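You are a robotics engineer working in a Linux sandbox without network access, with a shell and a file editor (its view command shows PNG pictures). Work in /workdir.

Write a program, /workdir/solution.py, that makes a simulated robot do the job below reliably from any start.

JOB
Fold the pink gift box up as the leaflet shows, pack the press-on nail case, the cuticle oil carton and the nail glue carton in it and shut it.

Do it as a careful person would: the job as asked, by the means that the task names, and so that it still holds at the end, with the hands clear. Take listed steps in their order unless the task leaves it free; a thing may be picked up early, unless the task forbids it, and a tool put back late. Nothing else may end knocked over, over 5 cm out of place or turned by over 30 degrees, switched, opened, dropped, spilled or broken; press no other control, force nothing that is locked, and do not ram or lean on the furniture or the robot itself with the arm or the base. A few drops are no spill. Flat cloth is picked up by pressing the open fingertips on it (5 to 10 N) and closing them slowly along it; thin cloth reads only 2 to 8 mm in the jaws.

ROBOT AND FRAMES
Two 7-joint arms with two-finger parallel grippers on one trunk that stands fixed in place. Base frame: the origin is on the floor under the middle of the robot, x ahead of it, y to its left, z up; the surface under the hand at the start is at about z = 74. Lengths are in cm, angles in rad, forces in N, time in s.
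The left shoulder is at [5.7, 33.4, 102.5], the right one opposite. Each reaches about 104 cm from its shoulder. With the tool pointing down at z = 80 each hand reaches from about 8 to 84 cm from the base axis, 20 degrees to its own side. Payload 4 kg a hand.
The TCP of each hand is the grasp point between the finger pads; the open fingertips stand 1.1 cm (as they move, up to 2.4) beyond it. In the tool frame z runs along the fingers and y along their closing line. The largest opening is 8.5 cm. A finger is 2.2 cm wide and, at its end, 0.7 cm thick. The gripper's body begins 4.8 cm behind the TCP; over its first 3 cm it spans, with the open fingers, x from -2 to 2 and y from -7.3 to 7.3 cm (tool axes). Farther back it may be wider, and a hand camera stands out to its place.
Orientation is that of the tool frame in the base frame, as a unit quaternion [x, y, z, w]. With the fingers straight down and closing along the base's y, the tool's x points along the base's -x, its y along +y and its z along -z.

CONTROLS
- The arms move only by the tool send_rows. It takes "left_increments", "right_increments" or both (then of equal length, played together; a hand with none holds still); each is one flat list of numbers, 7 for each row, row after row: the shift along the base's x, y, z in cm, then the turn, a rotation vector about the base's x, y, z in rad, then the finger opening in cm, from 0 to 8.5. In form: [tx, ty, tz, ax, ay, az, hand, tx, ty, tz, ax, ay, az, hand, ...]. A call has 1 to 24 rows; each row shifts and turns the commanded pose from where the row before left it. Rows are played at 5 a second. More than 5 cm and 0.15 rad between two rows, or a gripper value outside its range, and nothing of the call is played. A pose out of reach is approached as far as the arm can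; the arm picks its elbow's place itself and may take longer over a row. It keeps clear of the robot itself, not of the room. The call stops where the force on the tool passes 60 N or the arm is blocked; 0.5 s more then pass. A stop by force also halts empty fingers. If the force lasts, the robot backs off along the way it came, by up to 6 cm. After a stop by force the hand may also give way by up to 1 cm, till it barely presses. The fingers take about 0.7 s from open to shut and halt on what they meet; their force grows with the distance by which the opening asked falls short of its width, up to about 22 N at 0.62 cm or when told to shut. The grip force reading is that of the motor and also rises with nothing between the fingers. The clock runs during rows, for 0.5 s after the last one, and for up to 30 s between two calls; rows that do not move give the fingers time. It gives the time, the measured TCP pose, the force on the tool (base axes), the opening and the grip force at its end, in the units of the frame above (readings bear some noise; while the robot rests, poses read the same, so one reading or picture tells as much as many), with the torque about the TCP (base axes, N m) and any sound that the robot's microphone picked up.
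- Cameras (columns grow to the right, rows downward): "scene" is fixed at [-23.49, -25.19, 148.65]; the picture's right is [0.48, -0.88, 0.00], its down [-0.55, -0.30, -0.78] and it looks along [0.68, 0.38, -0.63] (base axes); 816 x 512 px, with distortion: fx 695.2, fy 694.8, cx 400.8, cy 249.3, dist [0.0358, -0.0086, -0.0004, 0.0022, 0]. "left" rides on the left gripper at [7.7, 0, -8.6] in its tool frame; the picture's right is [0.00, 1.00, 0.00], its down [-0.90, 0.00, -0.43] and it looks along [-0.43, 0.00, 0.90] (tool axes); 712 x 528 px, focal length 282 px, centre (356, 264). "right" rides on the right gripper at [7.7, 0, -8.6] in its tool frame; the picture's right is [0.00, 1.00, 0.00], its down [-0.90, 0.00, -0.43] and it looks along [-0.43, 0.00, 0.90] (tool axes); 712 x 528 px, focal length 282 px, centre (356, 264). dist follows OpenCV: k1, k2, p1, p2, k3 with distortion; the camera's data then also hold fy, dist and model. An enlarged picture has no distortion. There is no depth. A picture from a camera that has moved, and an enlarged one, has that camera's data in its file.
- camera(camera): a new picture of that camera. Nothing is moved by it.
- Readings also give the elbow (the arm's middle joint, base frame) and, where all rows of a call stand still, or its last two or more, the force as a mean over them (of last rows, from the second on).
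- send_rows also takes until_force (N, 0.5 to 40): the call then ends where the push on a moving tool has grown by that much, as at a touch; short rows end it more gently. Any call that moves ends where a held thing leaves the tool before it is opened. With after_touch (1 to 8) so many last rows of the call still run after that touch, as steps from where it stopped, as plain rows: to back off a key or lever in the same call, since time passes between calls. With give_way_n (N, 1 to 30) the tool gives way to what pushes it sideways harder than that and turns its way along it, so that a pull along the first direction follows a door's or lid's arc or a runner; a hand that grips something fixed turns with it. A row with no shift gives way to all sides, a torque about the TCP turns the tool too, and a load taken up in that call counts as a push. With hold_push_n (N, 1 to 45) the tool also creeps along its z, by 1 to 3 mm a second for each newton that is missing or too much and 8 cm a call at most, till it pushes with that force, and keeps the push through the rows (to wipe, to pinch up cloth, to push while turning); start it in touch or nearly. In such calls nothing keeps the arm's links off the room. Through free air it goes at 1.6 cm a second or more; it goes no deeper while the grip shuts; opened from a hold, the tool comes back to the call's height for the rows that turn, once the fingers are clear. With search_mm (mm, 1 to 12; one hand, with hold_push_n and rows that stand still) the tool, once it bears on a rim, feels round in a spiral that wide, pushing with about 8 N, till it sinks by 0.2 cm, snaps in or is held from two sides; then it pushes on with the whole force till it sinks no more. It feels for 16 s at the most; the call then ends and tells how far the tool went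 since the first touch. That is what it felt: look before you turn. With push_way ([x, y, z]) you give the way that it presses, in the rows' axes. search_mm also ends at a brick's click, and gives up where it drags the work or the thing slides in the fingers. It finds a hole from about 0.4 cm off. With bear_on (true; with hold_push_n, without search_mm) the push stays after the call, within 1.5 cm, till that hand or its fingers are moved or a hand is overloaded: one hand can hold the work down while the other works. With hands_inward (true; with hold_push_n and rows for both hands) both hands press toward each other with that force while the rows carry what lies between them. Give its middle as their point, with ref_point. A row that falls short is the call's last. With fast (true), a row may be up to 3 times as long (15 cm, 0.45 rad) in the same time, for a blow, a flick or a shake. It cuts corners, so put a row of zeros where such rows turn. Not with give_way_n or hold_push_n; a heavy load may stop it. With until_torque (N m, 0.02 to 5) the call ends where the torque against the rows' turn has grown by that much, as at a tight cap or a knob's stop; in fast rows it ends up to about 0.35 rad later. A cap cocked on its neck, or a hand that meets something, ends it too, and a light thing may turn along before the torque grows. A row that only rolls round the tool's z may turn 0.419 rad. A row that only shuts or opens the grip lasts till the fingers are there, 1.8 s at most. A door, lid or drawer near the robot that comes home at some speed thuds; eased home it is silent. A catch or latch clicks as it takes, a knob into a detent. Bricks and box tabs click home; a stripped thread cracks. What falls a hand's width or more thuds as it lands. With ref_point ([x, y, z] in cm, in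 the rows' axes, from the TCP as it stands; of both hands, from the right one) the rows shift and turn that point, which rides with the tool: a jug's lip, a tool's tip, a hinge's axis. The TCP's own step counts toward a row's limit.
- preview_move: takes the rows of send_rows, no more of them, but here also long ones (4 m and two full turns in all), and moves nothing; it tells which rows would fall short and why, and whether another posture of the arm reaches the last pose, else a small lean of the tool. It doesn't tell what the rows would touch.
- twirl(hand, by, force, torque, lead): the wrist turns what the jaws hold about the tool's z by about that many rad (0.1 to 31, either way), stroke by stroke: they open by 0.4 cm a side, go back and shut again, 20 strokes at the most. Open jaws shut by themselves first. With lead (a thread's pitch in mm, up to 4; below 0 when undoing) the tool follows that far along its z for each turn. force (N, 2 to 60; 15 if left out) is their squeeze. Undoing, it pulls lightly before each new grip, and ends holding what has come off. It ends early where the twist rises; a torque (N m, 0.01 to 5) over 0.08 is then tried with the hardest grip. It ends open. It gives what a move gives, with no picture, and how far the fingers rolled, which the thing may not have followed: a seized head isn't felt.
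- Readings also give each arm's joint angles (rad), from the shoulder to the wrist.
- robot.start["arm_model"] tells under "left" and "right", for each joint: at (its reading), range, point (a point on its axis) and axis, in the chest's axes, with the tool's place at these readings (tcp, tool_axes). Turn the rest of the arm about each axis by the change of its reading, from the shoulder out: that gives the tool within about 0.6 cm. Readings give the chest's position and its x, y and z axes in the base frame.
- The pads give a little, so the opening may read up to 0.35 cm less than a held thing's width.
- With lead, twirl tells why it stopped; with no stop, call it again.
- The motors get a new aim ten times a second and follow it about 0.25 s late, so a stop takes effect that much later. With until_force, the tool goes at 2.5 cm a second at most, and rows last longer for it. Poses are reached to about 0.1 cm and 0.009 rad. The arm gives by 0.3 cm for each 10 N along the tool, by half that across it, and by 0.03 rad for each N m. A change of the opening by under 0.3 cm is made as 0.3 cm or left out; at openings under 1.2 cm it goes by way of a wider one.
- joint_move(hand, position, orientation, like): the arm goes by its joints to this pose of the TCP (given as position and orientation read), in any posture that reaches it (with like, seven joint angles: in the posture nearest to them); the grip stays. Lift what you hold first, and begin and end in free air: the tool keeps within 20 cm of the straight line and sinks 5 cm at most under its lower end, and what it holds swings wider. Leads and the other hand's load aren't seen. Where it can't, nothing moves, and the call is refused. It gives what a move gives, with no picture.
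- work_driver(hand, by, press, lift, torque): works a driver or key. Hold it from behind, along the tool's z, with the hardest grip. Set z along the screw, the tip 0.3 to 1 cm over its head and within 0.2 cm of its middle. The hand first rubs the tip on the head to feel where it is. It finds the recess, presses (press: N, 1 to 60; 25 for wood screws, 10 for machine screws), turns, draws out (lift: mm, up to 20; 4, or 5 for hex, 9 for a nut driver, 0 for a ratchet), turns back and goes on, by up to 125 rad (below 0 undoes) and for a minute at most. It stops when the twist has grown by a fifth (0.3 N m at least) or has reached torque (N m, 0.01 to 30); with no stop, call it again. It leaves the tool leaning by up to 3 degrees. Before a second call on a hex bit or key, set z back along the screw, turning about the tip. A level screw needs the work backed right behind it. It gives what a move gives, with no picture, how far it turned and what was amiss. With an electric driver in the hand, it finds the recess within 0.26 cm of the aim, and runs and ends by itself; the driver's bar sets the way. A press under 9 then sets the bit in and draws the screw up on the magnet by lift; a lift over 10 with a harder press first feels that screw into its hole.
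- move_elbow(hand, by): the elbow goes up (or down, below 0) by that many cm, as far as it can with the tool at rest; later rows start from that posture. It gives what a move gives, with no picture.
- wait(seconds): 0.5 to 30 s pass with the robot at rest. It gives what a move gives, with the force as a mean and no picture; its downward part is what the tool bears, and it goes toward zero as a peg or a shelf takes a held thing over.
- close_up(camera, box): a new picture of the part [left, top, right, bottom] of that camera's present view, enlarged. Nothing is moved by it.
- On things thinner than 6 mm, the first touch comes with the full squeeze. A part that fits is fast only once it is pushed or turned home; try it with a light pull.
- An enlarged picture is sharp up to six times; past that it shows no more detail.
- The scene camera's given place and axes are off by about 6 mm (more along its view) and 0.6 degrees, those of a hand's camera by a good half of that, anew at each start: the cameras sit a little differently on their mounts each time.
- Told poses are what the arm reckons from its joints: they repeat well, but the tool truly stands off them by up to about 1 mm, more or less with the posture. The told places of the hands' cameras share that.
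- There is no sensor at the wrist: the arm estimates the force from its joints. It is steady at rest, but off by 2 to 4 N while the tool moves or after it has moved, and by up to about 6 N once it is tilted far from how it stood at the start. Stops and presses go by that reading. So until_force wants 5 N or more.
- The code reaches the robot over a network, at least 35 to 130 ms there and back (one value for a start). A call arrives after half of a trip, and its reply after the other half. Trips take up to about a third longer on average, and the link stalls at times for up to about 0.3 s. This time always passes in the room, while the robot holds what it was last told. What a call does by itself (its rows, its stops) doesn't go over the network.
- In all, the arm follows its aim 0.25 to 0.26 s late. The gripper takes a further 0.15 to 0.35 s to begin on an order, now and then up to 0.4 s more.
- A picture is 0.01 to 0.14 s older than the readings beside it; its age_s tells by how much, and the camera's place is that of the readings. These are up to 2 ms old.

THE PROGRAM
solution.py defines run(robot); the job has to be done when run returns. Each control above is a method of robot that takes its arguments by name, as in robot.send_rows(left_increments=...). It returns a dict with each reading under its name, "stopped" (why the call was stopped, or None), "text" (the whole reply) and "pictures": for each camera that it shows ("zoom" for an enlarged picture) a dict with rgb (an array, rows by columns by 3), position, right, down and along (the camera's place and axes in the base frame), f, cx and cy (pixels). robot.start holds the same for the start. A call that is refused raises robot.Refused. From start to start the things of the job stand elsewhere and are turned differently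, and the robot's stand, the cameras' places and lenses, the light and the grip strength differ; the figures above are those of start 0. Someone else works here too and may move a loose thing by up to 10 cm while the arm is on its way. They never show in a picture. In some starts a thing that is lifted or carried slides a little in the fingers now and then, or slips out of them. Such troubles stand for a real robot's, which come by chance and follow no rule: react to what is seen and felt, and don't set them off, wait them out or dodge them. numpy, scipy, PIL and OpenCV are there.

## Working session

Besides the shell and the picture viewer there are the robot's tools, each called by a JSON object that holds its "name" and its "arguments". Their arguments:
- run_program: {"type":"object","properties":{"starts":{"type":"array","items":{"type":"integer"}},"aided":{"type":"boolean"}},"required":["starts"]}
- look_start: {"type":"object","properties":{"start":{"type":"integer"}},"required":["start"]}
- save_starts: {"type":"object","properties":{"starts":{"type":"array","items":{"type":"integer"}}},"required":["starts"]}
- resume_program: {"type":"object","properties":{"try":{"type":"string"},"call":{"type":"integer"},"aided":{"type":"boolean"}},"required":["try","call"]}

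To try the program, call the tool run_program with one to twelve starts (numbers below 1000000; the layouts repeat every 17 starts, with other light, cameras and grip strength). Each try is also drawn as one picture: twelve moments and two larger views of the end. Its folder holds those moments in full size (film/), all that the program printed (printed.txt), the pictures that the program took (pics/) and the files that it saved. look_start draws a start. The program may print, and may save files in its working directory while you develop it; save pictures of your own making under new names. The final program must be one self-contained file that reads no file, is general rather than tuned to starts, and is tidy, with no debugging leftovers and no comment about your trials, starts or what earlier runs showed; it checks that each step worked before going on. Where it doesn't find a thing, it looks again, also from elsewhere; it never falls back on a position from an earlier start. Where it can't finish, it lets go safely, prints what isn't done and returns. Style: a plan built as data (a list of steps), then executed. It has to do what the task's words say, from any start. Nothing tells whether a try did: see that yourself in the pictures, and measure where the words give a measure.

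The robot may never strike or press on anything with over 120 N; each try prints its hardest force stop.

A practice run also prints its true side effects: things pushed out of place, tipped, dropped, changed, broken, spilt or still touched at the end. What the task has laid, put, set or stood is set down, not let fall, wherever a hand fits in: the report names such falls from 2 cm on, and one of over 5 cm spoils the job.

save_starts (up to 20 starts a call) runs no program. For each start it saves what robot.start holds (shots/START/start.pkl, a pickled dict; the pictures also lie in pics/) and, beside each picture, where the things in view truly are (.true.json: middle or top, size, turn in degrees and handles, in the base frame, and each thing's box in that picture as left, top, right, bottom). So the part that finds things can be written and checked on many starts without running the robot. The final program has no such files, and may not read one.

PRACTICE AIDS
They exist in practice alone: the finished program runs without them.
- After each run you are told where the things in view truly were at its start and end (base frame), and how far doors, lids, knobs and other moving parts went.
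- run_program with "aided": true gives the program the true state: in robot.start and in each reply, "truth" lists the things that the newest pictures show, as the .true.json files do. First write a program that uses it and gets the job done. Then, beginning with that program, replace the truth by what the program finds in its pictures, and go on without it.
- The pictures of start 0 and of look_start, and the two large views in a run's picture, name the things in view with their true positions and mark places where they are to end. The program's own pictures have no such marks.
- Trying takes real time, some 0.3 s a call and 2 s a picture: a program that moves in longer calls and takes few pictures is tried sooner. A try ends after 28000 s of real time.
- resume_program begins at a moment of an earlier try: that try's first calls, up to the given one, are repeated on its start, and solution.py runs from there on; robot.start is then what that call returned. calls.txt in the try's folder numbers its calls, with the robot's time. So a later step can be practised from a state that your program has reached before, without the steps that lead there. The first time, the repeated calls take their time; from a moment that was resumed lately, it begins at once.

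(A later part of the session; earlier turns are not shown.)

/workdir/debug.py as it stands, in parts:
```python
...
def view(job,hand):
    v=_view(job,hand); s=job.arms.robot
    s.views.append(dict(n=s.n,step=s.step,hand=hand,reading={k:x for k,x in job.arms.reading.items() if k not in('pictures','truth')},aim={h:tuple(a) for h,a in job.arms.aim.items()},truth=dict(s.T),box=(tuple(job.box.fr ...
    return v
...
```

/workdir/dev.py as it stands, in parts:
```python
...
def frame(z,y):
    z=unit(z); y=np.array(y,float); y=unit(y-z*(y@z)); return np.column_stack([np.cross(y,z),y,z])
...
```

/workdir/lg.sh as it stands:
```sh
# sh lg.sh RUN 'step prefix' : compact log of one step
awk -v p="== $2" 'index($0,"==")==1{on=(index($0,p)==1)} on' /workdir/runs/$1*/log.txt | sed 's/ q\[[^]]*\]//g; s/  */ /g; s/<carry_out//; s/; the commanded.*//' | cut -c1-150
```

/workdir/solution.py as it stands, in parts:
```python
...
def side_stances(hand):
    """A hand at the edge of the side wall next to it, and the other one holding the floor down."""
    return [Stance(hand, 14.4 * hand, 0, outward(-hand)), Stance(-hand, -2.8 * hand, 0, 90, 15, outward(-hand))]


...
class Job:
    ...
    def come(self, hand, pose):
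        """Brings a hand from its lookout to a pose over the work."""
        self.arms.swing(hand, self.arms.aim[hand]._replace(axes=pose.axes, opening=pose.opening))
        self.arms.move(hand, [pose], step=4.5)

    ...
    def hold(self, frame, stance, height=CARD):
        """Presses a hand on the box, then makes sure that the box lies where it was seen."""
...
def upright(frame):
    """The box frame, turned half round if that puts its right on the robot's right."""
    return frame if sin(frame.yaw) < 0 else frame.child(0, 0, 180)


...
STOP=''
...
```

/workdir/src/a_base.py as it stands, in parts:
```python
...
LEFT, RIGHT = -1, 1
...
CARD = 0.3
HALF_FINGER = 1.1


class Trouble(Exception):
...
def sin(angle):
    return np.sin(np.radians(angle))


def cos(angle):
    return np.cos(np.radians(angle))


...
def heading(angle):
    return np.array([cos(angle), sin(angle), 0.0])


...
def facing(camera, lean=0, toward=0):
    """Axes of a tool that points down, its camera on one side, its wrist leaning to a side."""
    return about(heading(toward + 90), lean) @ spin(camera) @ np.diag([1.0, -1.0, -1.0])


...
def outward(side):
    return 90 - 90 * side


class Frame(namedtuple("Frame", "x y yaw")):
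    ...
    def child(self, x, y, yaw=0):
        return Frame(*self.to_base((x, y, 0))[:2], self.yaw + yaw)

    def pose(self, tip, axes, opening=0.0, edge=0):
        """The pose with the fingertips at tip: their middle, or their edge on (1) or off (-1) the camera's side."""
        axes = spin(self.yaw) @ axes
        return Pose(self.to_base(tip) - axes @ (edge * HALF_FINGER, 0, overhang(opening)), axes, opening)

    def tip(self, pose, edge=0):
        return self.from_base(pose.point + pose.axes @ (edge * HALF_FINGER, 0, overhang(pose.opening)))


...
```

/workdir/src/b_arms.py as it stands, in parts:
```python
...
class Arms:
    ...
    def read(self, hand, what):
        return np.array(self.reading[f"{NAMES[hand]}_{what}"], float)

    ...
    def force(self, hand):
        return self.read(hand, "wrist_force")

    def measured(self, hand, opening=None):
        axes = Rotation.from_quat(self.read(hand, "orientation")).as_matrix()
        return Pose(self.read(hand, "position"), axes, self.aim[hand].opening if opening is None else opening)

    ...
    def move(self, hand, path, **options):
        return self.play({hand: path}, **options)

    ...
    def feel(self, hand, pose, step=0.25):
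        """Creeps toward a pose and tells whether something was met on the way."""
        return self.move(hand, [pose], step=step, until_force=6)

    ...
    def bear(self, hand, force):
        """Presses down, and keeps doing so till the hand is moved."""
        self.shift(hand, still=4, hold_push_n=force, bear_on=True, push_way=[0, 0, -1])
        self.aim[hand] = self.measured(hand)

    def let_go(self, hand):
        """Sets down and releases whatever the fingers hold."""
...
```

```bash
cd /workdir; sed -n '13,14p;237,238p;333,365p' proto.py; sh lg.sh 052_start7 'shutting'; grep -h "feel<hold" runs/052_start7/log.txt | head -1 | cut -c100-500; sed -n 158,166p runs/052_start7/calls.txt | cut -c1-300
```

```text
def unhold(g,s,up=8):
    h=HAND[s]; g.shift(h,[0,0,up],step=1.5); sync(g,h)
def bear(g,h,n=25):
    g.send({h:[[0]*6+[0]]*5},hold_push_n=n,bear_on=True,push_way=[0,0,-1]); sync(g,h); g.log('bear',h)
def close(g,s=-1,b0=44,zf=4.6):
    h=HAND[s]; o=HAND[-s]; go=lambda poses,**k:g.path(**{h:poses},**k); go2=lambda poses,**k:g.path(**{o:poses},**k)
    Q=lambda y,z,lean,side=10,X=1.0:g.W([-s*X,y,z],RY(-s*side)@RX(lean)@O(-s,90),0,(1.1,0,0))
    go2([Q(-5.4,10,25,0),Q(-5.4,5.6,25,0)]); bear(g,o,25)
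    def P(y,z,lean=0,side=10): return g.W([s*1.0,y,z],RY(s*side)@RX(-lean)@O(s,90),0,(-1.1,0,0))
    def lg(t,h=h): g.pic('scene'); g.log(t+' '+gp(g),h)
    def C(b,l,d=11.28): y,z=lidpt(b,l,d); return P(y+0.05,z-1.0)
    y,z=lidpt(b0-5,0,11.28)
    go([P(y+1,z+8),P(y+1,z-1)])
    go([C(60,10),C(75,12),C(88,14),P(*lidpt(90,22,7),10),P(*lidpt(90,30,3.5),20),P(*lidpt(90,40,1.8),27)],step=1)
    go([P(*lidpt(90,l,1.7,0.0),27) for l in (50,58)],step=0.5)
    bear(g,h,18); lg('flat')
    sync(g,o); y,z=flappt(90,63,50,2.4); go2([Q(-5.8,5.5,25,0),Q(-9,6.5,25,0),Q(y-1,z+0.8,12)])
    go2([Q(*flappt(90,l,f,2.4),12) for l,f in ((63,65),(63,85),(63,104),(69,104))],step=0.3); lg('flap',o)
    go([P(*lidpt(90,85,1.7,-0.45),6)]); lg('A up')
    go2([Q(-7,5.2,12),Q(-7.5,8.5,12,X=3),Q(-4.3,8.5,0,5,X=5)]); lg('B off',o)
    go2([Q(-4.3,5.2,0,5,X=5)],step=0.6); bear(g,o,20); lg('B down',o)
    sync(g,h); go([P(5,6,5),P(7.5,6,5),P(7.5,3.3,5)]); lg('A off')
    g.touch(h,[0,-1.6,0],f=8); lg('back'); wait(g,3); go([P(8,3.3,5),P(8,10,5)]); lg('A away'); sync(g,o)
    go2([Q(-4.3,8,0,5,X=5)],step=0.5); lg('up',o)
    g.go(left=g.W([-13,0,16],O(-1,90)),right=g.W([13,0,16],O(1,90))); wait(g,20); lg('20s'); g.zoom([0,0,2],10)
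== shutting the lid
385 swing<come<hold r[14.52 5.19 22.08] F[-2. -1. 0.] w0.0/27.1 gap9.0 
386 come<hold<shut_lid r[ 1.03 -6.43 11.3 ] F[-0. -1. 0.] w0.0/27.3 gap13.0 
387 hold<shut_lid r[ 1.07 -6.34 9.31] F[-1. -1. 0.] w0.0/27.1 gap13.2 
388 feel<hold<shut_lid r[ 1.03 -6.41 4.5 ] F[-2. -2. 2.] w0.0/23.7 gap9.0 stopped in row 15 (right hand): the force on the tool changed by as much as 
389 shift<bear<hold r[ 0.97 -6.23 4.46] F[ 3. -4. 24.] w0.0/23.4 gap9.0 
391 swing<come<shut_lid l[-13.41 6.87 21.88] F[-3. -2. 0.] w0.0/27.4 gap9.0 
392 come<shut_lid l[-1.1 20.8 17.58] F[-2. -2. -1.] w0.0/27.6 gap9.0 
393 shut_lid l[-1.03 20.68 8.53] F[-2. -1. 0.] w0.0/27.2 gap9.0 
394 shut_lid l[-0.94 5.22 9.07] F[-2. 1. 2.] w0.0/27.2 gap5.7 
395 shut_lid l[-0.86 6.26 5.78] F[-2. 2. 8.] w0.0/24.0 gap8.5 
396 shut_lid l[-0.86 5.94 5.4 ] F[-3. 2. 10.] w0.0/23.8 gap8.3 
397 shift<bear<shut_lid l[-0.81 5.71 4.83] F[-4. -0. 18.] w0.0/23.4 gap8.2 
398 shut_lid r[ 0.98 -8.41 8.22] F[-1. -2. 0.] w0.0/26.9 gap8.2 
399 shut_lid r[ 1. -6.13 4.74] F[-1. -3. 1.] w0.0/24.1 gap5.3 
400 shut_lid l[-0.82 6.02 4.57] F[-3. 0. 27.] w0.0/23.7 gap2.9 
401 shut_lid r[ 4.92 -4.37 7.26] F[-1. -3. 2.] w0.0/27.0 gap3.3 
402 shut_lid r[ 4.99 -4.26 4.12] F[-2. -0. 2.] w0.0/27.3 gap2.0 
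403 shift<bear<shut_lid r[ 4.96 -4.22 3.98] F[ 1. -4. 20.] w0.0/23.9 gap1.9 
404 shut_lid l[-1.12 8.05 8.78] F[-3. -0. -0.] w0.0/27.2 gap2.8 
405 shift<rise<retire l[-1.02 8.06 9.04] F[-2. -0. -0.] w0.0/27.1 gap2.8 
406 retire<shut_lid l[-13.62 6.47 20.82] F[-2. -2. -0.] w0.0/27.3 gap9.0 
407 station<retire<shut_lid l[-13.11 6.86 21.95] F[-1. -1. 1.] w0.0/27.5 gap9.0 
408 shut_lid r[ 4.95 -4.23 7.15] F[-0. -1. -1.] w0.0/27.5 gap9.0 
409 shift<rise<retire r[ 5. -4.25 9.1 ] F[-1. -1. -2.] w0.0/27.6 gap9.0 
410 retire<withdraw r[14.09 4.27 21.06] F[-1. -2. -2.] w0.0/27.7 gap9.0 
411 station<retire<withdraw r[13.76 4.46 21.92] F[-2. -2. -2.] w0.0/27.3 gap9.0 
414 is_shut<worked r[18.99 0.04 10.96] F[-1. -2. -0.] w0.0/27.0 gap9.0 
416 shift<rise<retire r[18.97 0.03 10.99] F[-1. -2. -0.] w0.0/27.1 gap9.0 
417 retire<is_shut<worked r[12.83 -1.57 22.44] F[ 0. -3. -2.] w0.0/27.6 gap9.0 
418 station<retire<is_shut<worked r[13.48 -1.45 22. ] F[-1. -2. -1.] w0.0/27.6 gap9.0 
.1, -1.2] gap9.0 stopped in row 15 (right hand): the force on the tool changed by as much as was asked; the commanded pose now lies on the row's line, as far along as the tool got 
158 398.1 s send_rows
159 400.5 s send_rows
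160 402.1 s send_rows
161 405.5 s send_rows
162 407.2 s send_rows
163 407.3 s camera
164 409.4 s send_rows
165 411.3 s send_rows
166 412.8 s send_rows
```

```bash
cd /workdir; cat runs/052_start2*/printed.txt | cut -c1-170 | head -24; sh lg.sh 052_start2 'raising the right' | sed -n 4,30p; sh lg.sh 052_start0 'raising the right' | sed -n 4,24p
```

```text
#13 survey: err[ 0.   -0.06]-0 @42,18,-85 g(9, 0) F(2, 10)
#37 raising the left side: Ls=88/88 Lfe=-34/-33 Lbe=-34/-34 err[-0.04 -0.1 ]-1 @42,18,-84 g((1.6), 28) F(27, 18)
#53 making room for the tr: err[-0.05 -0.13]-0 @45,18,-85 g(9, 0) F(2, 48)
raising the right side: the panel's edge does not lift
raising the right side: not done yet
#117 raising the right side: Rs=85/85 Rfe=-20/-21 Rbe=-20/-21 err[-0.02 -0.07]-0 @45,19,-84 g((1.9), 108) F(27, 58)
#143 folding in the left ea: Lfe=84/85 Lbe=84/86 err[ 0.01 -0.11]-0 @46,19,-84 g((1.2), 126) F(26, 122)
#170 folding in the right e: Rfe=85/86 Rbe=83/84 err[ 0.02 -0.11]-0 @46,19,-84 g((1.1), 158) F(27, 149)
raising the front wall: not done yet
#220 raising the front wall: fw=44/42 wt=15/35 iw=20/0 err[-0.08 -0.08]0 @47,19,-83 g((2.0), 185) F(27, 176)
#259 locking the front wall: Ls=90/89 Rs=89/86 Lfe=90/85 Rfe=90/86 fw=89/89 wt=86/94 iw=93/87 err[-0.04 -0.12]-0 @47,19,-83 g((3.0), 243) F(26, 226) 248:click, click
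#275 making room for the li: err[-0.01 -0.07]0 @44,16,-85 g(9, 0) F(3, 266)
#295 creasing the back wall: Lbe=86/86 Rbe=85/84 bw=44/44 err-0 @44,16,-85 g((2.7), 286) F(25, 280)
folding the left wing: the panel's edge does not lift
folding the left wing: not done yet
#363 folding the left wing: Lw=95/95 err-0 @45,16,-85 g((2.1), 353) F(26, 332)
#387 folding the flap: flap=55/54 err0 @45,16,-84 g((2.0), 377) F(27, 378)
#412 folding the right wing: Rw=94/94 err0 @45,16,-84 g((2.1), 402) F(28, 393)
#424 setting the tray down: bw=42/43 err[-0.06 -0.14]-1 @45,16,-84 g(9, 0) F(4, 420)
packing the press-on nail case: the press-on nail case has moved
packing the press-on nail case: not done yet
packing the press-on nail case: the press-on nail case has moved
packing the press-on nail case: not done yet
packing the press-on nail case: the press-on nail case has moved
56 hold<fold_side l[-2.84 0.04 5.27] F[ 2. 1. -1.] w0.0/34.1 gap13.7 
57 feel<hold<fold_side l[-2.76 -0.01 0.39] F[-1. -0. 2.] w0.0/33.7 gap9.0 stopped in row 14 (left hand): the force on the tool changed by as much as w
58 shift<bear<hold l[-2.75 -0. 0.28] F[-3. -5. 26.] w0.0/33.4 gap9.0 
60 swing<come<lift_edge r[14.88 3.6 21.85] F[-1. 1. -0.] w0.0/33.6 gap9.0 
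61 come<lift_edge<fold_up r[14.42 -0.08 7.09] F[1. 0. 0.] w0.0/33.9 gap7.5 
62 lift_edge<fold_up<fold_side r[14.47 -0.09 1. ] F[-1. -0. -2.] w0.0/33.7 gap3.8 
63 feel<lift_edge<fold_up r[14.46 -0.13 0.01] F[-1. 0. -2.] w0.0/33.3 gap3.6 stopped in row 6 (right hand): the force on the tool changed by as much a
64 feel<lift_edge<fold_up r[13.5 -0.02 0.03] F[-0. -0. -2.] w0.0/33.7 gap2.6 stopped in row 8 (right hand): the force on the tool changed by as much a
65 lift_edge<fold_up<fold_side r[11.36 -0.01 2.73] F[ 0. -0. -3.] w0.0/34.0 gap2.5 
66 lift_edge<fold_up<fold_side r[14.43 0.02 0.96] F[-0. 0. -2.] w0.0/34.3 gap4.0 
67 feel<lift_edge<fold_up r[14.41 -0.04 0.04] F[-0. -1. -1.] w0.0/33.9 gap3.7 stopped in row 7 (right hand): the force on the tool changed by as much 
68 feel<lift_edge<fold_up r[13.36 0.03 0.02] F[ 1. -0. -1.] w0.0/33.4 gap2.6 stopped in row 9 (right hand): the force on the tool changed by as much a
69 lift_edge<fold_up<fold_side r[11.24 -0.05 2.64] F[ 0. 1. -1.] w0.0/34.0 gap2.4 
70 lift_edge<fold_up<fold_side r[14.4 -0.08 1. ] F[-1. 0. 0.] w0.0/33.6 gap4.0 
71 feel<lift_edge<fold_up r[14.42 -0.1 0. ] F[-1. -0. -0.] w0.0/34.3 gap3.8 stopped in row 7 (right hand): the force on the tool changed by as much as
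72 feel<lift_edge<fold_up r[13.35 0. 0.01] F[ 1. 0. -2.] w0.0/34.1 gap2.7 stopped in row 9 (right hand): the force on the tool changed by as much as w
73 lift_edge<fold_up<fold_side r[11.19 0.01 2.61] F[-1. 1. -2.] w0.0/33.9 gap2.3 
74 lift_edge<fold_up<fold_side r[14.33 0.06 1.01] F[-0. -0. -1.] w0.0/33.7 gap3.9 
75 feel<lift_edge<fold_up r[14.35 -0.01 0.04] F[-0. -0. -1.] w0.0/33.9 gap3.7 stopped in row 7 (right hand): the force on the tool changed by as much 
76 feel<lift_edge<fold_up r[13.28 -0.03 0.02] F[ 1. -0. -1.] w0.0/31.5 gap2.6 stopped in row 9 (right hand): the force on the tool changed by as much 
77 lift_edge<fold_up<fold_side r[11.19 0.01 2.58] F[-1. 1. -1.] w0.0/33.8 gap2.3 
78 shift<rise<retire r[11.21 -0.01 9.97] F[-0. -0. -2.] w0.0/33.5 gap5.6 
79 retire<withdraw r[14.63 3.66 21.73] F[-0. 1. -1.] w0.0/34.1 gap9.0 
80 station<retire<withdraw r[13.88 3.62 21.94] F[-2. -0. -1.] w0.0/33.7 gap9.0 
81 shift<rise<retire l[-2.85 -0.02 8.93] F[ 0. -0. -2.] w0.0/33.1 gap12.3 
82 retire<withdraw l[-13.17 6.01 20.88] F[ 1. -0. -0.] w0.0/33.4 gap9.0 
83 station<retire<withdraw l[-13.02 5.98 21.97] F[-1. -1. -1.] w0.0/33.5 gap9.0 
16 hold<fold_side l[-2.82 -0.02 5.28] F[-0. 0. 1.] w0.0/17.5 gap9.0 
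17 feel<hold<fold_side l[-2.83 -0.04 0.36] F[ 0. -0. 4.] w0.0/17.9 gap9.0 stopped in row 15 (left hand): the force on the tool changed by as much as w
18 shift<bear<hold l[-2.85 -0.03 0.28] F[ 2. -4. 24.] w0.0/17.8 gap9.0 
20 swing<come<lift_edge r[ 8.63 16.07 21.88] F[ 0. -0. -0.] w0.0/16.8 gap9.0 
21 come<lift_edge<fold_up r[14.42 -0.09 6.96] F[ 1. -1. -0.] w0.0/16.5 gap7.5 
22 lift_edge<fold_up<fold_side r[14.42 -0.03 1.02] F[1. 0. 1.] w0.0/17.1 gap3.9 
23 feel<lift_edge<fold_up r[14.38 -0.05 0.01] F[ 1. -1. 1.] w0.0/16.4 gap3.6 stopped in row 7 (right hand): the force on the tool changed by as much a
24 feel<lift_edge<fold_up r[13.39 -0.01 0.02] F[ 1. -0. -0.] w0.0/17.4 gap2.7 stopped in row 9 (right hand): the force on the tool changed by as much 
25 lift_edge<fold_up<fold_side r[12.1 0.05 2.59] F[13. -0. 2.] w0.0/12.1 gap2.6 
26 fold_up<fold_side r[9.49 0.01 2.86] F[ 3. 1. -2.] w0.0/12.1 gap4.1 
27 fold_up<fold_side r[ 6.26 -0.1 1.64] F[ 7. 2. 13.] w0.0/11.9 gap2.2 
28 wait<fold_up<fold_side l[-3.5 0.17 0.26] F[-4. -3. 24.] w0.0/17.6 r[ 6.21 -0.08 1.56] F[ 6. 2. 12.] w0.0/12.0 gap2.1 
29 fold_up<fold_side r[14.4 0.03 8.01] F[ 0. -0. -1.] w0.0/16.5 gap8.1 
30 shift<rise<retire r[14.43 0.01 10. ] F[-1. -1. -1.] w0.0/16.8 gap8.6 
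31 retire<withdraw r[ 8.58 15.95 21.91] F[-0. -0. -0.] w0.0/16.9 gap9.0 
32 station<retire<withdraw r[ 8.06 15.27 22.07] F[-0. -0. 0.] w0.0/16.5 gap9.0 
33 shift<rise<retire l[-2.78 -0.03 8.84] F[-0. 1. -1.] w0.0/17.9 gap10.5 
34 retire<withdraw l[-7.62 -7.19 20.73] F[0. 1. 0.] w0.0/17.8 gap9.0 
35 station<retire<withdraw l[-7.82 -6.57 22.01] F[ 0. -0. -1.] w0.0/18.1 gap9.0 
38 swing<come<hold l[-6.96 -7.46 21.95] F[-0. 2. 0.] w0.0/17.8 gap9.0 
39 come<hold<fold_side l[-2.79 0.02 7.25] F[-1. -0. 1.] w0.0/18.0 gap12.0 
```

```bash
cd /workdir; sh lg.sh 052_start2 'raising the right' | sed -n 31,52p | cut -c1-110; echo; sh lg.sh 052_start2 'folding the left wing' | cut -c1-110 | sed -n '4,16p;34,52p'; grep -c "lift_edge" runs/05[12]*/log.txt; grep -h "^[0-9]* lift_edge" runs/05[12]*/log.txt | awk '{print}' | sed 's/ q\[[^]]*\]//g; s/  */ /g' | grep -v " 1\.0[0-9]*\]\| 0\.9[0-9]*\]\| 1\. \]" | cut -c1-90
```

```text
86 swing<come<hold l[-12.79 5.91 21.93] F[-2. 1. -1.] w0.0/33.7 gap9.0 
87 come<hold<fold_side l[-2.78 0.11 7.29] F[-0. -1. -1.] w0.0/34.4 gap12.9 
88 hold<fold_side l[-2.81 0.02 5.33] F[ 2. -1. 1.] w0.0/33.9 gap13.7 
89 feel<hold<fold_side l[-2.79 0.03 0.39] F[-1. -1. 1.] w0.0/33.9 gap9.0 stopped in row 15 (left hand): the fo
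90 shift<bear<hold l[-2.8 0.06 0.3 ] F[-2. -5. 24.] w0.0/33.6 gap9.0 
92 swing<come<lift_edge r[15.09 3.17 21.87] F[-0. -0. -1.] w0.0/34.1 gap9.0 
93 come<lift_edge<fold_up r[14.46 -0.01 7.01] F[-0. -1. -1.] w0.0/33.5 gap7.5 
94 lift_edge<fold_up<fold_side r[14.47 -0.09 1.01] F[-1. -0. -1.] w0.0/33.7 gap3.9 
95 feel<lift_edge<fold_up r[14.46 -0.08 0.02] F[-2. -0. -0.] w0.0/33.6 gap3.6 stopped in row 7 (right hand): t
96 feel<lift_edge<fold_up r[13.52 -0.09 0.02] F[ 1. 0. -2.] w0.0/34.0 gap2.6 stopped in row 9 (right hand): th
97 lift_edge<fold_up<fold_side r[11.36 0.09 2.76] F[ 1. 0. -2.] w0.0/34.4 gap2.5 
98 lift_edge<fold_up<fold_side r[14.37 0.11 0.97] F[-1. -1. -1.] w0.0/33.9 gap3.9 
99 feel<lift_edge<fold_up r[14.4 0.09 0. ] F[-1. -0. -0.] w0.0/34.3 gap3.7 stopped in row 7 (right hand): the 
100 feel<lift_edge<fold_up r[13.44 0. 0.02] F[ 1. -0. -0.] w0.0/32.1 gap2.8 stopped in row 8 (right hand): the
101 lift_edge<fold_up<fold_side r[11.27 0.08 2.67] F[-1. 0. -2.] w0.0/33.5 gap2.3 
102 lift_edge<fold_up<fold_side r[14.41 0.03 1.02] F[-0. -0. -1.] w0.0/34.3 gap3.9 
103 feel<lift_edge<fold_up r[14.4 0.05 0.01] F[-0. 1. -1.] w0.0/33.6 gap3.7 stopped in row 7 (right hand): the
104 feel<lift_edge<fold_up r[13.36 0.05 0.03] F[ 1. 0. -1.] w0.0/33.8 gap2.6 stopped in row 8 (right hand): th
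105 lift_edge<fold_up<fold_side r[12.34 0.12 2.78] F[14. -2. 7.] w0.0/31.9 gap2.8 
106 fold_up<fold_side r[ 9.54 -0.01 2.83] F[ 4. -0. -1.] w0.0/32.1 gap3.9 
107 fold_up<fold_side r[ 6.66 -0.01 1.61] F[12. -5. 14.] w0.0/31.8 gap2.1 
108 wait<fold_up<fold_side l[-2.99 0.26 0.28] F[-6. -3. 24.] w0.0/33.4 r[6.45 0. 1.34] F[ 7. -4. 9.] w0.0/32.0

298 hold<fold_wing r[ 2.52 17.26 5.31] F[ 0. 0. -2.] w0.0/30.3 gap9.0 
299 feel<hold<fold_wing r[ 2.53 17.32 0.79] F[-1. -1. 0.] w0.0/31.9 gap9.0 stopped in row 14 (right hand): the
300 shift<bear<hold r[ 2.41 17.44 0.71] F[ 5. -8. 24.] w0.0/31.4 gap9.0 
302 swing<come<lift_edge l[-14.86 10.49 21.88] F[ 1. -1. -1.] w0.0/33.7 gap9.0 
303 come<lift_edge<fold_up l[-13.18 17.3 6.99] F[-0. -1. -0.] w0.0/34.3 gap7.1 
304 lift_edge<fold_up<fold_wing l[-13.28 17.3 1.02] F[ 2. -0. -1.] w0.0/33.3 gap5.6 
305 feel<lift_edge<fold_up l[-13.26 17.26 0.01] F[ 2. -1. 2.] w0.0/33.8 gap5.6 stopped in row 7 (left hand): t
306 feel<lift_edge<fold_up l[-12.31 17.35 0. ] F[-1. 3. 1.] w0.0/31.9 gap4.6 stopped in row 8 (left hand): the
307 lift_edge<fold_up<fold_wing l[-10.35 17.28 2.23] F[ 1. 2. -2.] w0.0/34.2 gap2.8 
308 lift_edge<fold_up<fold_wing l[-13.18 17.29 1.04] F[ 1. 1. -1.] w0.0/33.2 gap5.6 
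309 feel<lift_edge<fold_up l[-13.2 17.27 -0.01] F[ 2. 1. -0.] w0.0/33.6 gap5.6 stopped in row 7 (left hand): t
310 feel<lift_edge<fold_up l[-12.31 17.21 0.02] F[-1. 1. -2.] w0.0/33.7 gap4.6 stopped in row 8 (left hand): t
311 lift_edge<fold_up<fold_wing l[-10.36 17.39 2.2 ] F[-0. -1. -2.] w0.0/33.4 gap2.7 
331 feel<hold<fold_wing r[ 2.53 17.37 0.76] F[-1. -0. 1.] w0.0/31.8 gap9.0 stopped in row 14 (right hand): the
332 shift<bear<hold r[ 2.46 17.42 0.71] F[ 7. -8. 24.] w0.0/31.6 gap9.0 
334 swing<come<lift_edge l[-14.85 12.43 21.85] F[-0. 0. -2.] w0.0/34.2 gap9.0 
335 come<lift_edge<fold_up l[-13.19 17.38 6.97] F[ 2. 1. -1.] w0.0/34.0 gap7.1 
336 lift_edge<fold_up<fold_wing l[-13.24 17.24 0.97] F[ 1. -1. 1.] w0.0/33.7 gap5.6 
337 feel<lift_edge<fold_up l[-13.24 17.3 0.02] F[ 1. -0. 3.] w0.0/34.1 gap5.6 stopped in row 7 (left hand): th
338 feel<lift_edge<fold_up l[-12.35 17.29 0.01] F[-1. 1. 1.] w0.0/32.2 gap4.6 stopped in row 8 (left hand): th
339 lift_edge<fold_up<fold_wing l[-10.47 17.29 2.28] F[ 1. 1. -2.] w0.0/34.2 gap2.8 
340 lift_edge<fold_up<fold_wing l[-13.21 17.32 1.07] F[-1. -0. -1.] w0.0/33.5 gap5.5 
341 feel<lift_edge<fold_up l[-13.23 17.31 0.01] F[-1. -1. 0.] w0.0/33.9 gap5.5 stopped in row 7 (left hand): t
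342 feel<lift_edge<fold_up l[-12.36 17.28 0.01] F[-1. 0. -0.] w0.0/31.7 gap4.6 stopped in row 8 (left hand): t
343 lift_edge<fold_up<fold_wing l[-10.43 17.37 2.26] F[-1. 1. -3.] w0.0/33.7 gap2.8 
344 lift_edge<fold_up<fold_wing l[-13.27 17.36 1.01] F[ 1. -1. -0.] w0.0/33.2 gap5.6 
345 feel<lift_edge<fold_up l[-13.19 17.29 0.01] F[ 2. -0. 2.] w0.0/33.2 gap5.6 stopped in row 7 (left hand): t
346 feel<lift_edge<fold_up l[-12.35 17.36 0. ] F[-3. 1. 0.] w0.0/32.0 gap4.7 stopped in row 7 (left hand): the
347 lift_edge<fold_up<fold_wing l[-10.45 17.32 2.26] F[-1. -1. -2.] w0.0/33.8 gap2.8 
348 lift_edge<fold_up<fold_wing l[-13.2 17.3 0.99] F[ 1. -2. 0.] w0.0/33.5 gap5.5 
349 feel<lift_edge<fold_up l[-13.26 17.28 0. ] F[-1. -1. 2.] w0.0/33.1 gap5.5 stopped in row 7 (left hand): th
350 feel<lift_edge<fold_up l[-12.36 17.24 0.02] F[-1. 1. -3.] w0.0/33.8 gap4.5 stopped in row 8 (left hand): t
runs/051_start14/log.txt:18
runs/052_start0/log.txt:18
runs/052_start1/log.txt:36
runs/052_start2/log.txt:98
runs/052_start7/log.txt:40
242 lift_edge<fold_up<fold_wing l[-11.41 17.31 2.23] F[-13. -1. 5.] w0.0/15.5 gap3.6 
266 lift_edge<fold_up<fold_flap l[-0.41 25.08 2.71] F[1. 9. 4.] w0.0/15.2 gap3.1 
291 lift_edge<fold_up<fold_wing r[11.38 17.51 2.44] F[12. -2. 4.] w0.0/14.9 gap3.7 
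25 lift_edge<fold_up<fold_side r[12.1 0.05 2.59] F[13. -0. 2.] w0.0/12.1 gap2.6 
86 lift_edge<fold_up<fold_side l[-12.36 0.01 3.05] F[-15. -2. 7.] w0.0/12.2 gap3.0 
162 lift_edge<raise_front_wall r[ 0.9 -15.22 2.37] F[ 2. -13. 1.] w0.0/12.3 gap4.6 
25 lift_edge<fold_up<fold_side l[-12.19 -0.01 3.2 ] F[-13. -0. 5.] w0.0/15.4 gap2.9 
65 lift_edge<fold_up<fold_side r[12.31 0.3 2.92] F[14. -0. 4.] w0.0/14.8 gap2.9 
143 lift_edge<raise_front_wall r[ 0.65 -15.23 2.52] F[ -0. -14. 2.] w0.0/15.9 gap4.6 
243 lift_edge<fold_up<fold_wing l[-11.34 17.29 2.18] F[-15. 0. 4.] w0.0/15.5 gap3.6 
278 lift_edge<fold_up<fold_flap l[-0.28 24.92 2.61] F[-1. 8. 3.] w0.0/19.5 gap2.5 
303 lift_edge<fold_up<fold_wing r[11.27 17.52 2.46] F[13. -3. 4.] w0.0/15.1 gap3.5 
25 lift_edge<fold_up<fold_side l[-12.19 -0.02 3.05] F[-16. -2. 9.] w0.0/31.9 gap3.0 
65 lift_edge<fold_up<fold_side r[11.36 -0.01 2.73] F[ 0. -0. -3.] w0.0/34.0 gap2.5 
69 lift_edge<fold_up<fold_side r[11.24 -0.05 2.64] F[ 0. 1. -1.] w0.0/34.0 gap2.4 
73 lift_edge<fold_up<fold_side r[11.19 0.01 2.61] F[-1. 1. -2.] w0.0/33.9 gap2.3 
77 lift_edge<fold_up<fold_side r[11.19 0.01 2.58] F[-1. 1. -1.] w0.0/33.8 gap2.3 
97 lift_edge<fold_up<fold_side r[11.36 0.09 2.76] F[ 1. 0. -2.] w0.0/34.4 gap2.5 
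101 lift_edge<fold_up<fold_side r[11.27 0.08 2.67] F[-1. 0. -2.] w0.0/33.5 gap2.3 
105 lift_edge<fold_up<fold_side r[12.34 0.12 2.78] F[14. -2. 7.] w0.0/31.9 gap2.8 
183 lift_edge<raise_front_wall r[ 0.8 -15.31 2.6 ] F[ 1. -13. 1.] w0.0/32.3 gap4.5 
208 lift_edge<raise_front_wall r[ 0.73 -15.35 2.58] F[ 3. -14. 2.] w0.0/31.8 gap4.8 
307 lift_edge<fold_up<fold_wing l[-10.35 17.28 2.23] F[ 1. 2. -2.] w0.0/34.2 gap2.8 
311 lift_edge<fold_up<fold_wing l[-10.36 17.39 2.2 ] F[-0. -1. -2.] w0.0/33.4 gap2.7 
315 lift_edge<fold_up<fold_wing l[-10.4 17.33 2.28] F[ 0. 1. -2.] w0.0/33.8 gap2.8 
319 lift_edge<fold_up<fold_wing l[-10.43 17.28 2.25] F[ 0. -1. -2.] w0.0/33.4 gap2.8 
339 lift_edge<fold_up<fold_wing l[-10.47 17.29 2.28] F[ 1. 1. -2.] w0.0/34.2 gap2.8 
343 lift_edge<fold_up<fold_wing l[-10.43 17.37 2.26] F[-1. 1. -3.] w0.0/33.7 gap2.8 
347 lift_edge<fold_up<fold_wing l[-10.45 17.32 2.26] F[-1. -1. -2.] w0.0/33.8 gap2.8 
351 lift_edge<fold_up<fold_wing l[-11.06 17.44 2.53] F[-7. -2. 1.] w0.0/33.8 gap3.4 
375 lift_edge<fold_up<fold_flap l[-0.29 24.9 2.64] F[1. 9. 2.] w0.0/31.9 gap2.7 
400 lift_edge<fold_up<fold_wing r[11.39 17.46 2.27] F[12. -1. 4.] w0.0/31.9 gap3.6 
25 lift_edge<fold_up<fold_side l[12.32 0.05 3.03] F[12. 6. 6.] w0.0/24.1 gap2.9 
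66 lift_edge<fold_up<fold_side l[-12.35 0.05 2.97] F[-16. -2. 6.] w0.0/23.8 gap3.0 
144 lift_edge<raise_front_wall r[ 0.88 -15.2 2.44] F[ 2. -15. 1.] w0.0/23.8 gap4.6 
243 lift_edge<fold_up<fold_wing l[-10.38 17.23 2.25] F[-4. -1. -1.] w0.0/27.4 gap2.7 
247 lift_edge<fold_up<fold_wing l[-11.43 17.35 2.41] F[-16. -5. 5.] w0.0/24.2 gap3.6 
271 lift_edge<fold_up<fold_flap l[-0.36 24.97 2.69] F[-1. 8. 6.] w0.0/23.9 gap2.9 
296 lift_edge<fold_up<fold_wing r[11.4 17.33 2.32] F[11. -5. 4.] w0.0/24.2 gap3.7 
```

```bash
cd /workdir; python - <<'E'
import re
p='src/b_arms.py'; s=open(p).read()
s=s.replace("""        self.aim[hand] = self.measured(hand)

    def let_go""","""        pose = self.measured(hand)
        self.aim[hand] = pose._replace(point=pose.point - (0, 0, force / STIFFNESS))

    def let_go""")
open(p,'w').write(s)
p='src/a_base.py'; s=open(p).read()
s=s.replace("HALF_FINGER = 1.1\n","HALF_FINGER = 1.1\nSTIFFNESS = 20.0\n")
open(p,'w').write(s)
E
cat > exp.py <<'E'

def fold_side(job, side):
    arms=job.arms; hand=side
    job.hold(upright(job.box.frame), side_stances(hand)[1])
    crease=job.box.frame.child(8.15 * side, 0, outward(side)); length=4.27; edge=1; axes=facing(180)
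    def at(out, up): return crease.pose((out, 0, up), axes, edge=edge)
    def st(): return f"({crease.tip(arms.measured(hand),edge)[0]:.2f},{crease.tip(arms.measured(hand),edge)[2]:.2f} F{arms.force(hand)@heading(crease.yaw):.0f},{arms.force(hand)[2]:.0f})"
    job.come(hand, at(length + 0.9, 7))
    for name,down,deep,still in (('old',0,.9,0),('old',0,.9,0),('wait',0,.9,2),('down',.25,.9,2),('down',.25,.9,2),('down',.25,.9,0),('deep',0,1.3,2),('dd',.25,1.3,2),('dd',.25,1.3,2),('old',0,.9,0)):
        arms.move(hand, [at(length + 0.9, 3), at(length + 0.9, 1)])
        arms.feel(hand, at(length + 0.9, -1))
        table = crease.tip(arms.measured(hand))[2]
        arms.feel(hand, at(length - 1.5, table + 0.02), step=0.2)
        reach = crease.tip(arms.measured(hand), edge)[0]; o=f'{name} {st()}'
        push=[at(reach-deep/2,table-down),at(reach-deep,table-down)]
        arc=[at(reach*cos(a)-deep-a/100,table+reach*sin(a)) for a in (4,8,12)]
        if still: arms.move(hand,push,still=still); o+=st(); arms.move(hand,arc)
        else: arms.move(hand,push+arc)
        o+=st(); print(o)
        if arms.force(hand)@heading(crease.yaw)>6: arms.move(hand,arc[::-1]+[at(reach-deep,table),at(length+0.9,0.2)])
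        arms.move(hand,[at(length+0.9,1.5)])
    job.view(hand); print(job.arms.robot.T['pink gift box right side']['now'])
    raise SystemExit
E
cat > mk.sh <<'E'
# sh mk.sh [STOP-prefix] [run call] [extra]
cd /workdir
{ cat src/*.py; echo; [ -n "$4" ] && cat $4; if [ -n "$2" ]; then echo "FROM=('$2',$3)"; else echo "FROM=None"; fi; echo "STOP='$1'"; cat debug.py; } > solution.py
python -c "import solution"
E
sh mk.sh "" 052_start2 53 exp.py
```

```text
(no output)
```

{"name": "resume_program", "arguments": {"try": "052_start2", "call": 53, "aided": true}}

```text
start 2: the program ran to its end; ended at 245 s after 75 calls; force stops 0; side effects: nail box is still touched; picture: runs/053_start2/film.png
truly, at the start (base frame, cm): pink gift box middle [41.5, 17.7, 74.1], turned -85.0 degrees; press-on nail case middle [29.7, -11.3, 75.6], turned 25.0 degrees; pink gift box inside top [41.6, 17.7, 74.3], turned -85.0 degrees; cuticle oil carton middle [36.9, -7.9, 75.8], turned -65.0 degrees; nail glue carton middle [43.1, -4.9, 75.6], turned -65.0 degrees; pink gift box left lid wing middle [56.9, 28.5, 74.1], turned to 0.0 degrees (shut 90.0, open 0.0); pink gift box left back ear middle [48.7, 28.7, 74.1], turned to 0.0 degrees (shut 90.0, open 0.0); pink gift box lid middle [57.5, 19.2, 74.1], turned to -0.0 degrees (shut 90.0, open 0.0); pink gift box back wall middle [49.8, 18.5, 74.1], turned to -0.0 degrees (shut 90.0, open 0.0); pink gift box lid flap middle [64.8, 19.9, 74.1], turned to 0.0 degrees (shut 90.0, open 0.0); pink gift box left side middle [40.5, 28.0, 74.1], turned to 0.0 degrees (shut 90.0, open 0.0); order board middle [36.2, -8.2, 74.4], turned -65.0 degrees; pink gift box right lid wing middle [58.6, 10.0, 74.1],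 turned to 0.0 degrees (shut 90.0, open 0.0); pink gift box right back ear middle [50.6, 8.2, 74.1], turned to 0.0 degrees (shut 90.0, open 0.0); pink gift box left front ear middle [32.0, 27.2, 74.1], turned to -0.0 degrees (shut 90.0, open 0.0); gift box leaflet middle [73.0, 54.7, 87.3], turned -99.0 degrees
truly, at the end (base frame, cm): pink gift box middle [45.2, 18.5, 74.1], turned -83.0 degrees; press-on nail case middle [29.7, -11.3, 75.6], turned 25.0 degrees; pink gift box inside top [45.4, 18.5, 74.3], turned -83.0 degrees; cuticle oil carton middle [36.9, -7.9, 75.8], turned -65.0 degrees; nail glue carton middle [43.1, -4.9, 75.6], turned -65.0 degrees; pink gift box left side middle [44.3, 26.6, 76.3], turned to 88.2 degrees (shut 90.0, open 0.0); pink gift box right side middle [46.4, 8.2, 74.2], turned to 0.1 degrees (shut 90.0, open 0.0); pink gift box back wall middle [53.5, 19.4, 74.1], turned to 0.1 degrees (shut 90.0, open 0.0); pink gift box front wall middle [37.0, 17.5, 74.2], turned to 0.0 degrees (shut 90.0, open 0.0); pink gift box right front ear middle [37.9, 7.2, 74.2], turned to 0.0 degrees (shut 90.0, open 0.0); pink gift box left back ear middle [51.9, 28.9, 76.2], turned to -33.4 degrees (shut 90.0, open 0.0); pink gift box left front ear middle [36.1, 27.2, 76.2], turned to -33.4 degrees (shut 90.0, open 0.0); pink gift box right back ear middle [54.6, 9.2, 74.2], turned to 0.1 degrees (shut 90.0, open 0.0); pink gift box wall top middle [34.5, 17.2, 74.2], turned to -0.0 degrees (shut 90.0, open 0.0); pink gift box inner wall middle [32.1, 16.9, 74.2], turned to -0.0 degrees (shut 90.0, open 0.0); order board middle [36.2, -8.2, 74.4], turned -65.0 degrees
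truly, parts that move: pink gift box left lid wing turns from 90 (shut) to 0 (open) degrees: 0 at the start, 0 to 0 on the way, -0 at the end; pink gift box left back ear turns from 90 (shut) to 0 (open) degrees: 0 at the start, -68.2 to 0.1 on the way, -33.4 at the end; pink gift box lid turns from 90 (shut) to 0 (open) degrees: -0 at the start, -0.1 to -0 on the way, -0.1 at the end; pink gift box back wall turns from 90 (shut) to 0 (open) degrees: -0 at the start, -0 to 0.2 on the way, 0.1 at the end; pink gift box lid flap turns from 90 (shut) to 0 (open) degrees: 0 at the start, 0 to 0 on the way, -0 at the end; pink gift box left side turns from 90 (shut) to 0 (open) degrees: 0 at the start, 0 to 157.6 on the way, 88.2 at the end; pink gift box right lid wing turns from 90 (shut) to 0 (open) degrees: 0 at the start, 0 to 0 on the way, -0 at the end; pink gift box right back ear turns from 90 (shut) to 0 (open) degrees: 0 at the start, 0 to 0.1 on the way, 0.1 at the end
old (4.29,0.04 F0,-2)(4.15,0.55 F12,-3)
old (4.19,0.00 F-0,-1)(4.10,0.60 F11,-2)
wait (4.15,0.01 F1,-2)(4.14,0.01 F11,2)(4.08,0.57 F12,-3)
down (4.13,-0.01 F1,-2)(4.12,-0.02 F14,5)(4.04,0.58 F13,-3)
down (4.13,0.02 F-1,-1)(4.11,0.01 F12,8)(4.04,0.50 F11,-2)
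down (4.13,0.04 F1,-2)(4.05,0.54 F12,-4)
deep (4.13,0.01 F2,-0)(4.03,0.02 F17,4)(3.93,0.53 F16,-1)
dd (4.00,0.02 F0,-1)(3.97,0.02 F18,10)(3.86,0.41 F17,-1)
dd (3.93,0.04 F1,-1)(3.92,0.01 F19,9)(3.86,0.41 F16,-2)
old (3.93,0.01 F2,-1)(3.89,0.47 F14,-2)
0.1
#128 raising the right side: Ls=88/88 Lfe=-33/-33 Lbe=-33/-34 err[-0.42  0.26]2 @45,18,-85 g((2.3), 104) F(27, 58)
calls 128 t 245 real 83
```

```bash
cd /workdir; cat > exp.py <<'E'

def fold_side(job, side):
    arms=job.arms; hand=side
    job.hold(upright(job.box.frame), side_stances(hand)[1])
    crease=job.box.frame.child(8.15 * side, 0, outward(side)); length=4.27; edge=1; axes=facing(180)
    def at(out, up): return crease.pose((out, 0, up), axes, edge=edge)
    def st():
        job.view(LEFT); T=job.arms.robot.T
        return f"({crease.tip(arms.measured(hand),edge)[0]:.2f},{crease.tip(arms.measured(hand),edge)[2]:.2f} F{arms.force(hand)@heading(crease.yaw):.0f},{arms.force(hand)[2]:.0f} a{T['pink gift box right side']['now']:.0f} t{T['pink gift box']['tilt']:.0f})"
    job.come(hand, at(length + 0.9, 7))
    for name,deep in (('old',1),):
        arms.move(hand, [at(length + 0.9, 3), at(length + 0.9, 1)])
        arms.feel(hand, at(length + 0.9, -1))
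        table = crease.tip(arms.measured(hand))[2]
        arms.feel(hand, at(length - 1.5, table + 0.02), step=0.2)
        reach = crease.tip(arms.measured(hand), edge)[0]; print(name,st())
        arc = [at(reach * cos(angle) - np.interp(angle, (0, 20, 50), (0.9, 1.1, 0.7)),
                  table + reach * sin(angle) * (1 - 0.003 * angle)) for angle in (0, *range(0, 49, 4))]
        arms.move(hand,[at(reach-0.45,table)]+arc[:2]); print(st())
        for k in range(2,14,2):
            arms.move(hand,arc[k:k+2]); print(4*k,st())
    raise SystemExit
E
sh mk.sh "" 052_start2 53 exp.py
```

```text
(no output)
```

{"name": "resume_program", "arguments": {"try": "052_start2", "call": 53, "aided": true}}

```text
start 2: the program ran to its end; ended at 154 s after 26 calls; force stops 0; side effects: nail box is still touched; picture: runs/054_start2/film.png
truly, at the start (base frame, cm): pink gift box middle [41.5, 17.7, 74.1], turned -85.0 degrees; press-on nail case middle [29.7, -11.3, 75.6], turned 25.0 degrees; pink gift box inside top [41.6, 17.7, 74.3], turned -85.0 degrees; cuticle oil carton middle [36.9, -7.9, 75.8], turned -65.0 degrees; nail glue carton middle [43.1, -4.9, 75.6], turned -65.0 degrees; pink gift box left lid wing middle [56.9, 28.5, 74.1], turned to 0.0 degrees (shut 90.0, open 0.0); pink gift box left back ear middle [48.7, 28.7, 74.1], turned to 0.0 degrees (shut 90.0, open 0.0); pink gift box lid middle [57.5, 19.2, 74.1], turned to -0.0 degrees (shut 90.0, open 0.0); pink gift box back wall middle [49.8, 18.5, 74.1], turned to -0.0 degrees (shut 90.0, open 0.0); pink gift box lid flap middle [64.8, 19.9, 74.1], turned to 0.0 degrees (shut 90.0, open 0.0); pink gift box left side middle [40.5, 28.0, 74.1], turned to 0.0 degrees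 (shut 90.0, open 0.0); order board middle [36.2, -8.2, 74.4], turned -65.0 degrees; pink gift box right lid wing middle [58.6, 10.0, 74.1], turned to 0.0 degrees (shut 90.0, open 0.0); pink gift box right back ear middle [50.6, 8.2, 74.1], turned to 0.0 degrees (shut 90.0, open 0.0); pink gift box left front ear middle [32.0, 27.2, 74.1], turned to -0.0 degrees (shut 90.0, open 0.0); gift box leaflet middle [73.0, 54.7, 87.3], turned -99.0 degrees
truly, at the end (base frame, cm): pink gift box middle [45.0, 18.2, 74.1], turned -85.0 degrees; press-on nail case middle [29.7, -11.3, 75.6], turned 25.0 degrees; pink gift box inside top [45.1, 18.2, 74.3], turned -85.0 degrees; cuticle oil carton middle [36.9, -7.9, 75.8], turned -65.0 degrees; nail glue carton middle [43.1, -4.9, 75.6], turned -65.0 degrees; pink gift box left side middle [44.2, 26.4, 76.3], turned to 88.3 degrees (shut 90.0, open 0.0); pink gift box right side middle [45.9, 7.9, 74.1], turned to 0.0 degrees (shut 90.0, open 0.0); pink gift box back wall middle [53.2, 19.0, 74.1], turned to 0.1 degrees (shut 90.0, open 0.0); pink gift box front wall middle [36.7, 17.4, 74.2], turned to 0.0 degrees (shut 90.0, open 0.0); pink gift box right back ear middle [54.1, 8.7, 74.2], turned to 0.1 degrees (shut 90.0, open 0.0); pink gift box left back ear middle [51.9, 28.4, 76.2], turned to -33.5 degrees (shut 90.0, open 0.0); pink gift box right front ear middle [37.4, 7.1, 74.2], turned to -0.0 degrees (shut 90.0, open 0.0); pink gift box left front ear middle [36.0, 27.1, 76.3], turned to -33.5 degrees (shut 90.0, open 0.0); pink gift box wall top middle [34.2, 17.2, 74.2], turned to -0.0 degrees (shut 90.0, open 0.0); pink gift box inner wall middle [31.7, 17.0, 74.2], turned to -0.0 degrees (shut 90.0, open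 0.0); pink gift box lid middle [61.0, 19.7, 74.2], turned to -0.0 degrees (shut 90.0, open 0.0)
truly, parts that move: pink gift box left lid wing turns from 90 (shut) to 0 (open) degrees: 0 at the start, 0 to 0 on the way, -0 at the end; pink gift box left back ear turns from 90 (shut) to 0 (open) degrees: 0 at the start, -33.5 to 0 on the way, -33.5 at the end; pink gift box lid turns from 90 (shut) to 0 (open) degrees: -0 at the start, -0 to -0 on the way, -0 at the end; pink gift box back wall turns from 90 (shut) to 0 (open) degrees: -0 at the start, -0 to 0.1 on the way, 0.1 at the end; pink gift box lid flap turns from 90 (shut) to 0 (open) degrees: 0 at the start, 0 to 0 on the way, 0 at the end; pink gift box left side turns from 90 (shut) to 0 (open) degrees: 0 at the start, 0 to 88.4 on the way, 88.3 at the end; pink gift box right lid wing turns from 90 (shut) to 0 (open) degrees: 0 at the start, 0 to 0 on the way, -0 at the end; pink gift box right back ear turns from 90 (shut) to 0 (open) degrees: 0 at the start, 0 to 0.1 on the way, 0.1 at the end
old (4.28,0.02 F0,-2 a0 t0)
(4.21,0.01 F12,2 a-0 t0)
8 (4.18,0.36 F11,-4 a4 t0)
16 (4.03,0.85 F13,-4 a11 t0)
24 (2.82,1.57 F-1,-2 a0 t0)
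32 (2.67,2.08 F-1,-2 a0 t0)
40 (2.35,2.45 F-1,-2 a0 t0)
48 (2.04,2.77 F0,-2 a0 t0)
#79 raising the right side: Ls=88/88 Lfe=-34/-33 Lbe=-34/-34 err[-0.14  0.02]0 @45,18,-85 g((2.0), 72) F(27, 58)
calls 79 t 154 real 23
```

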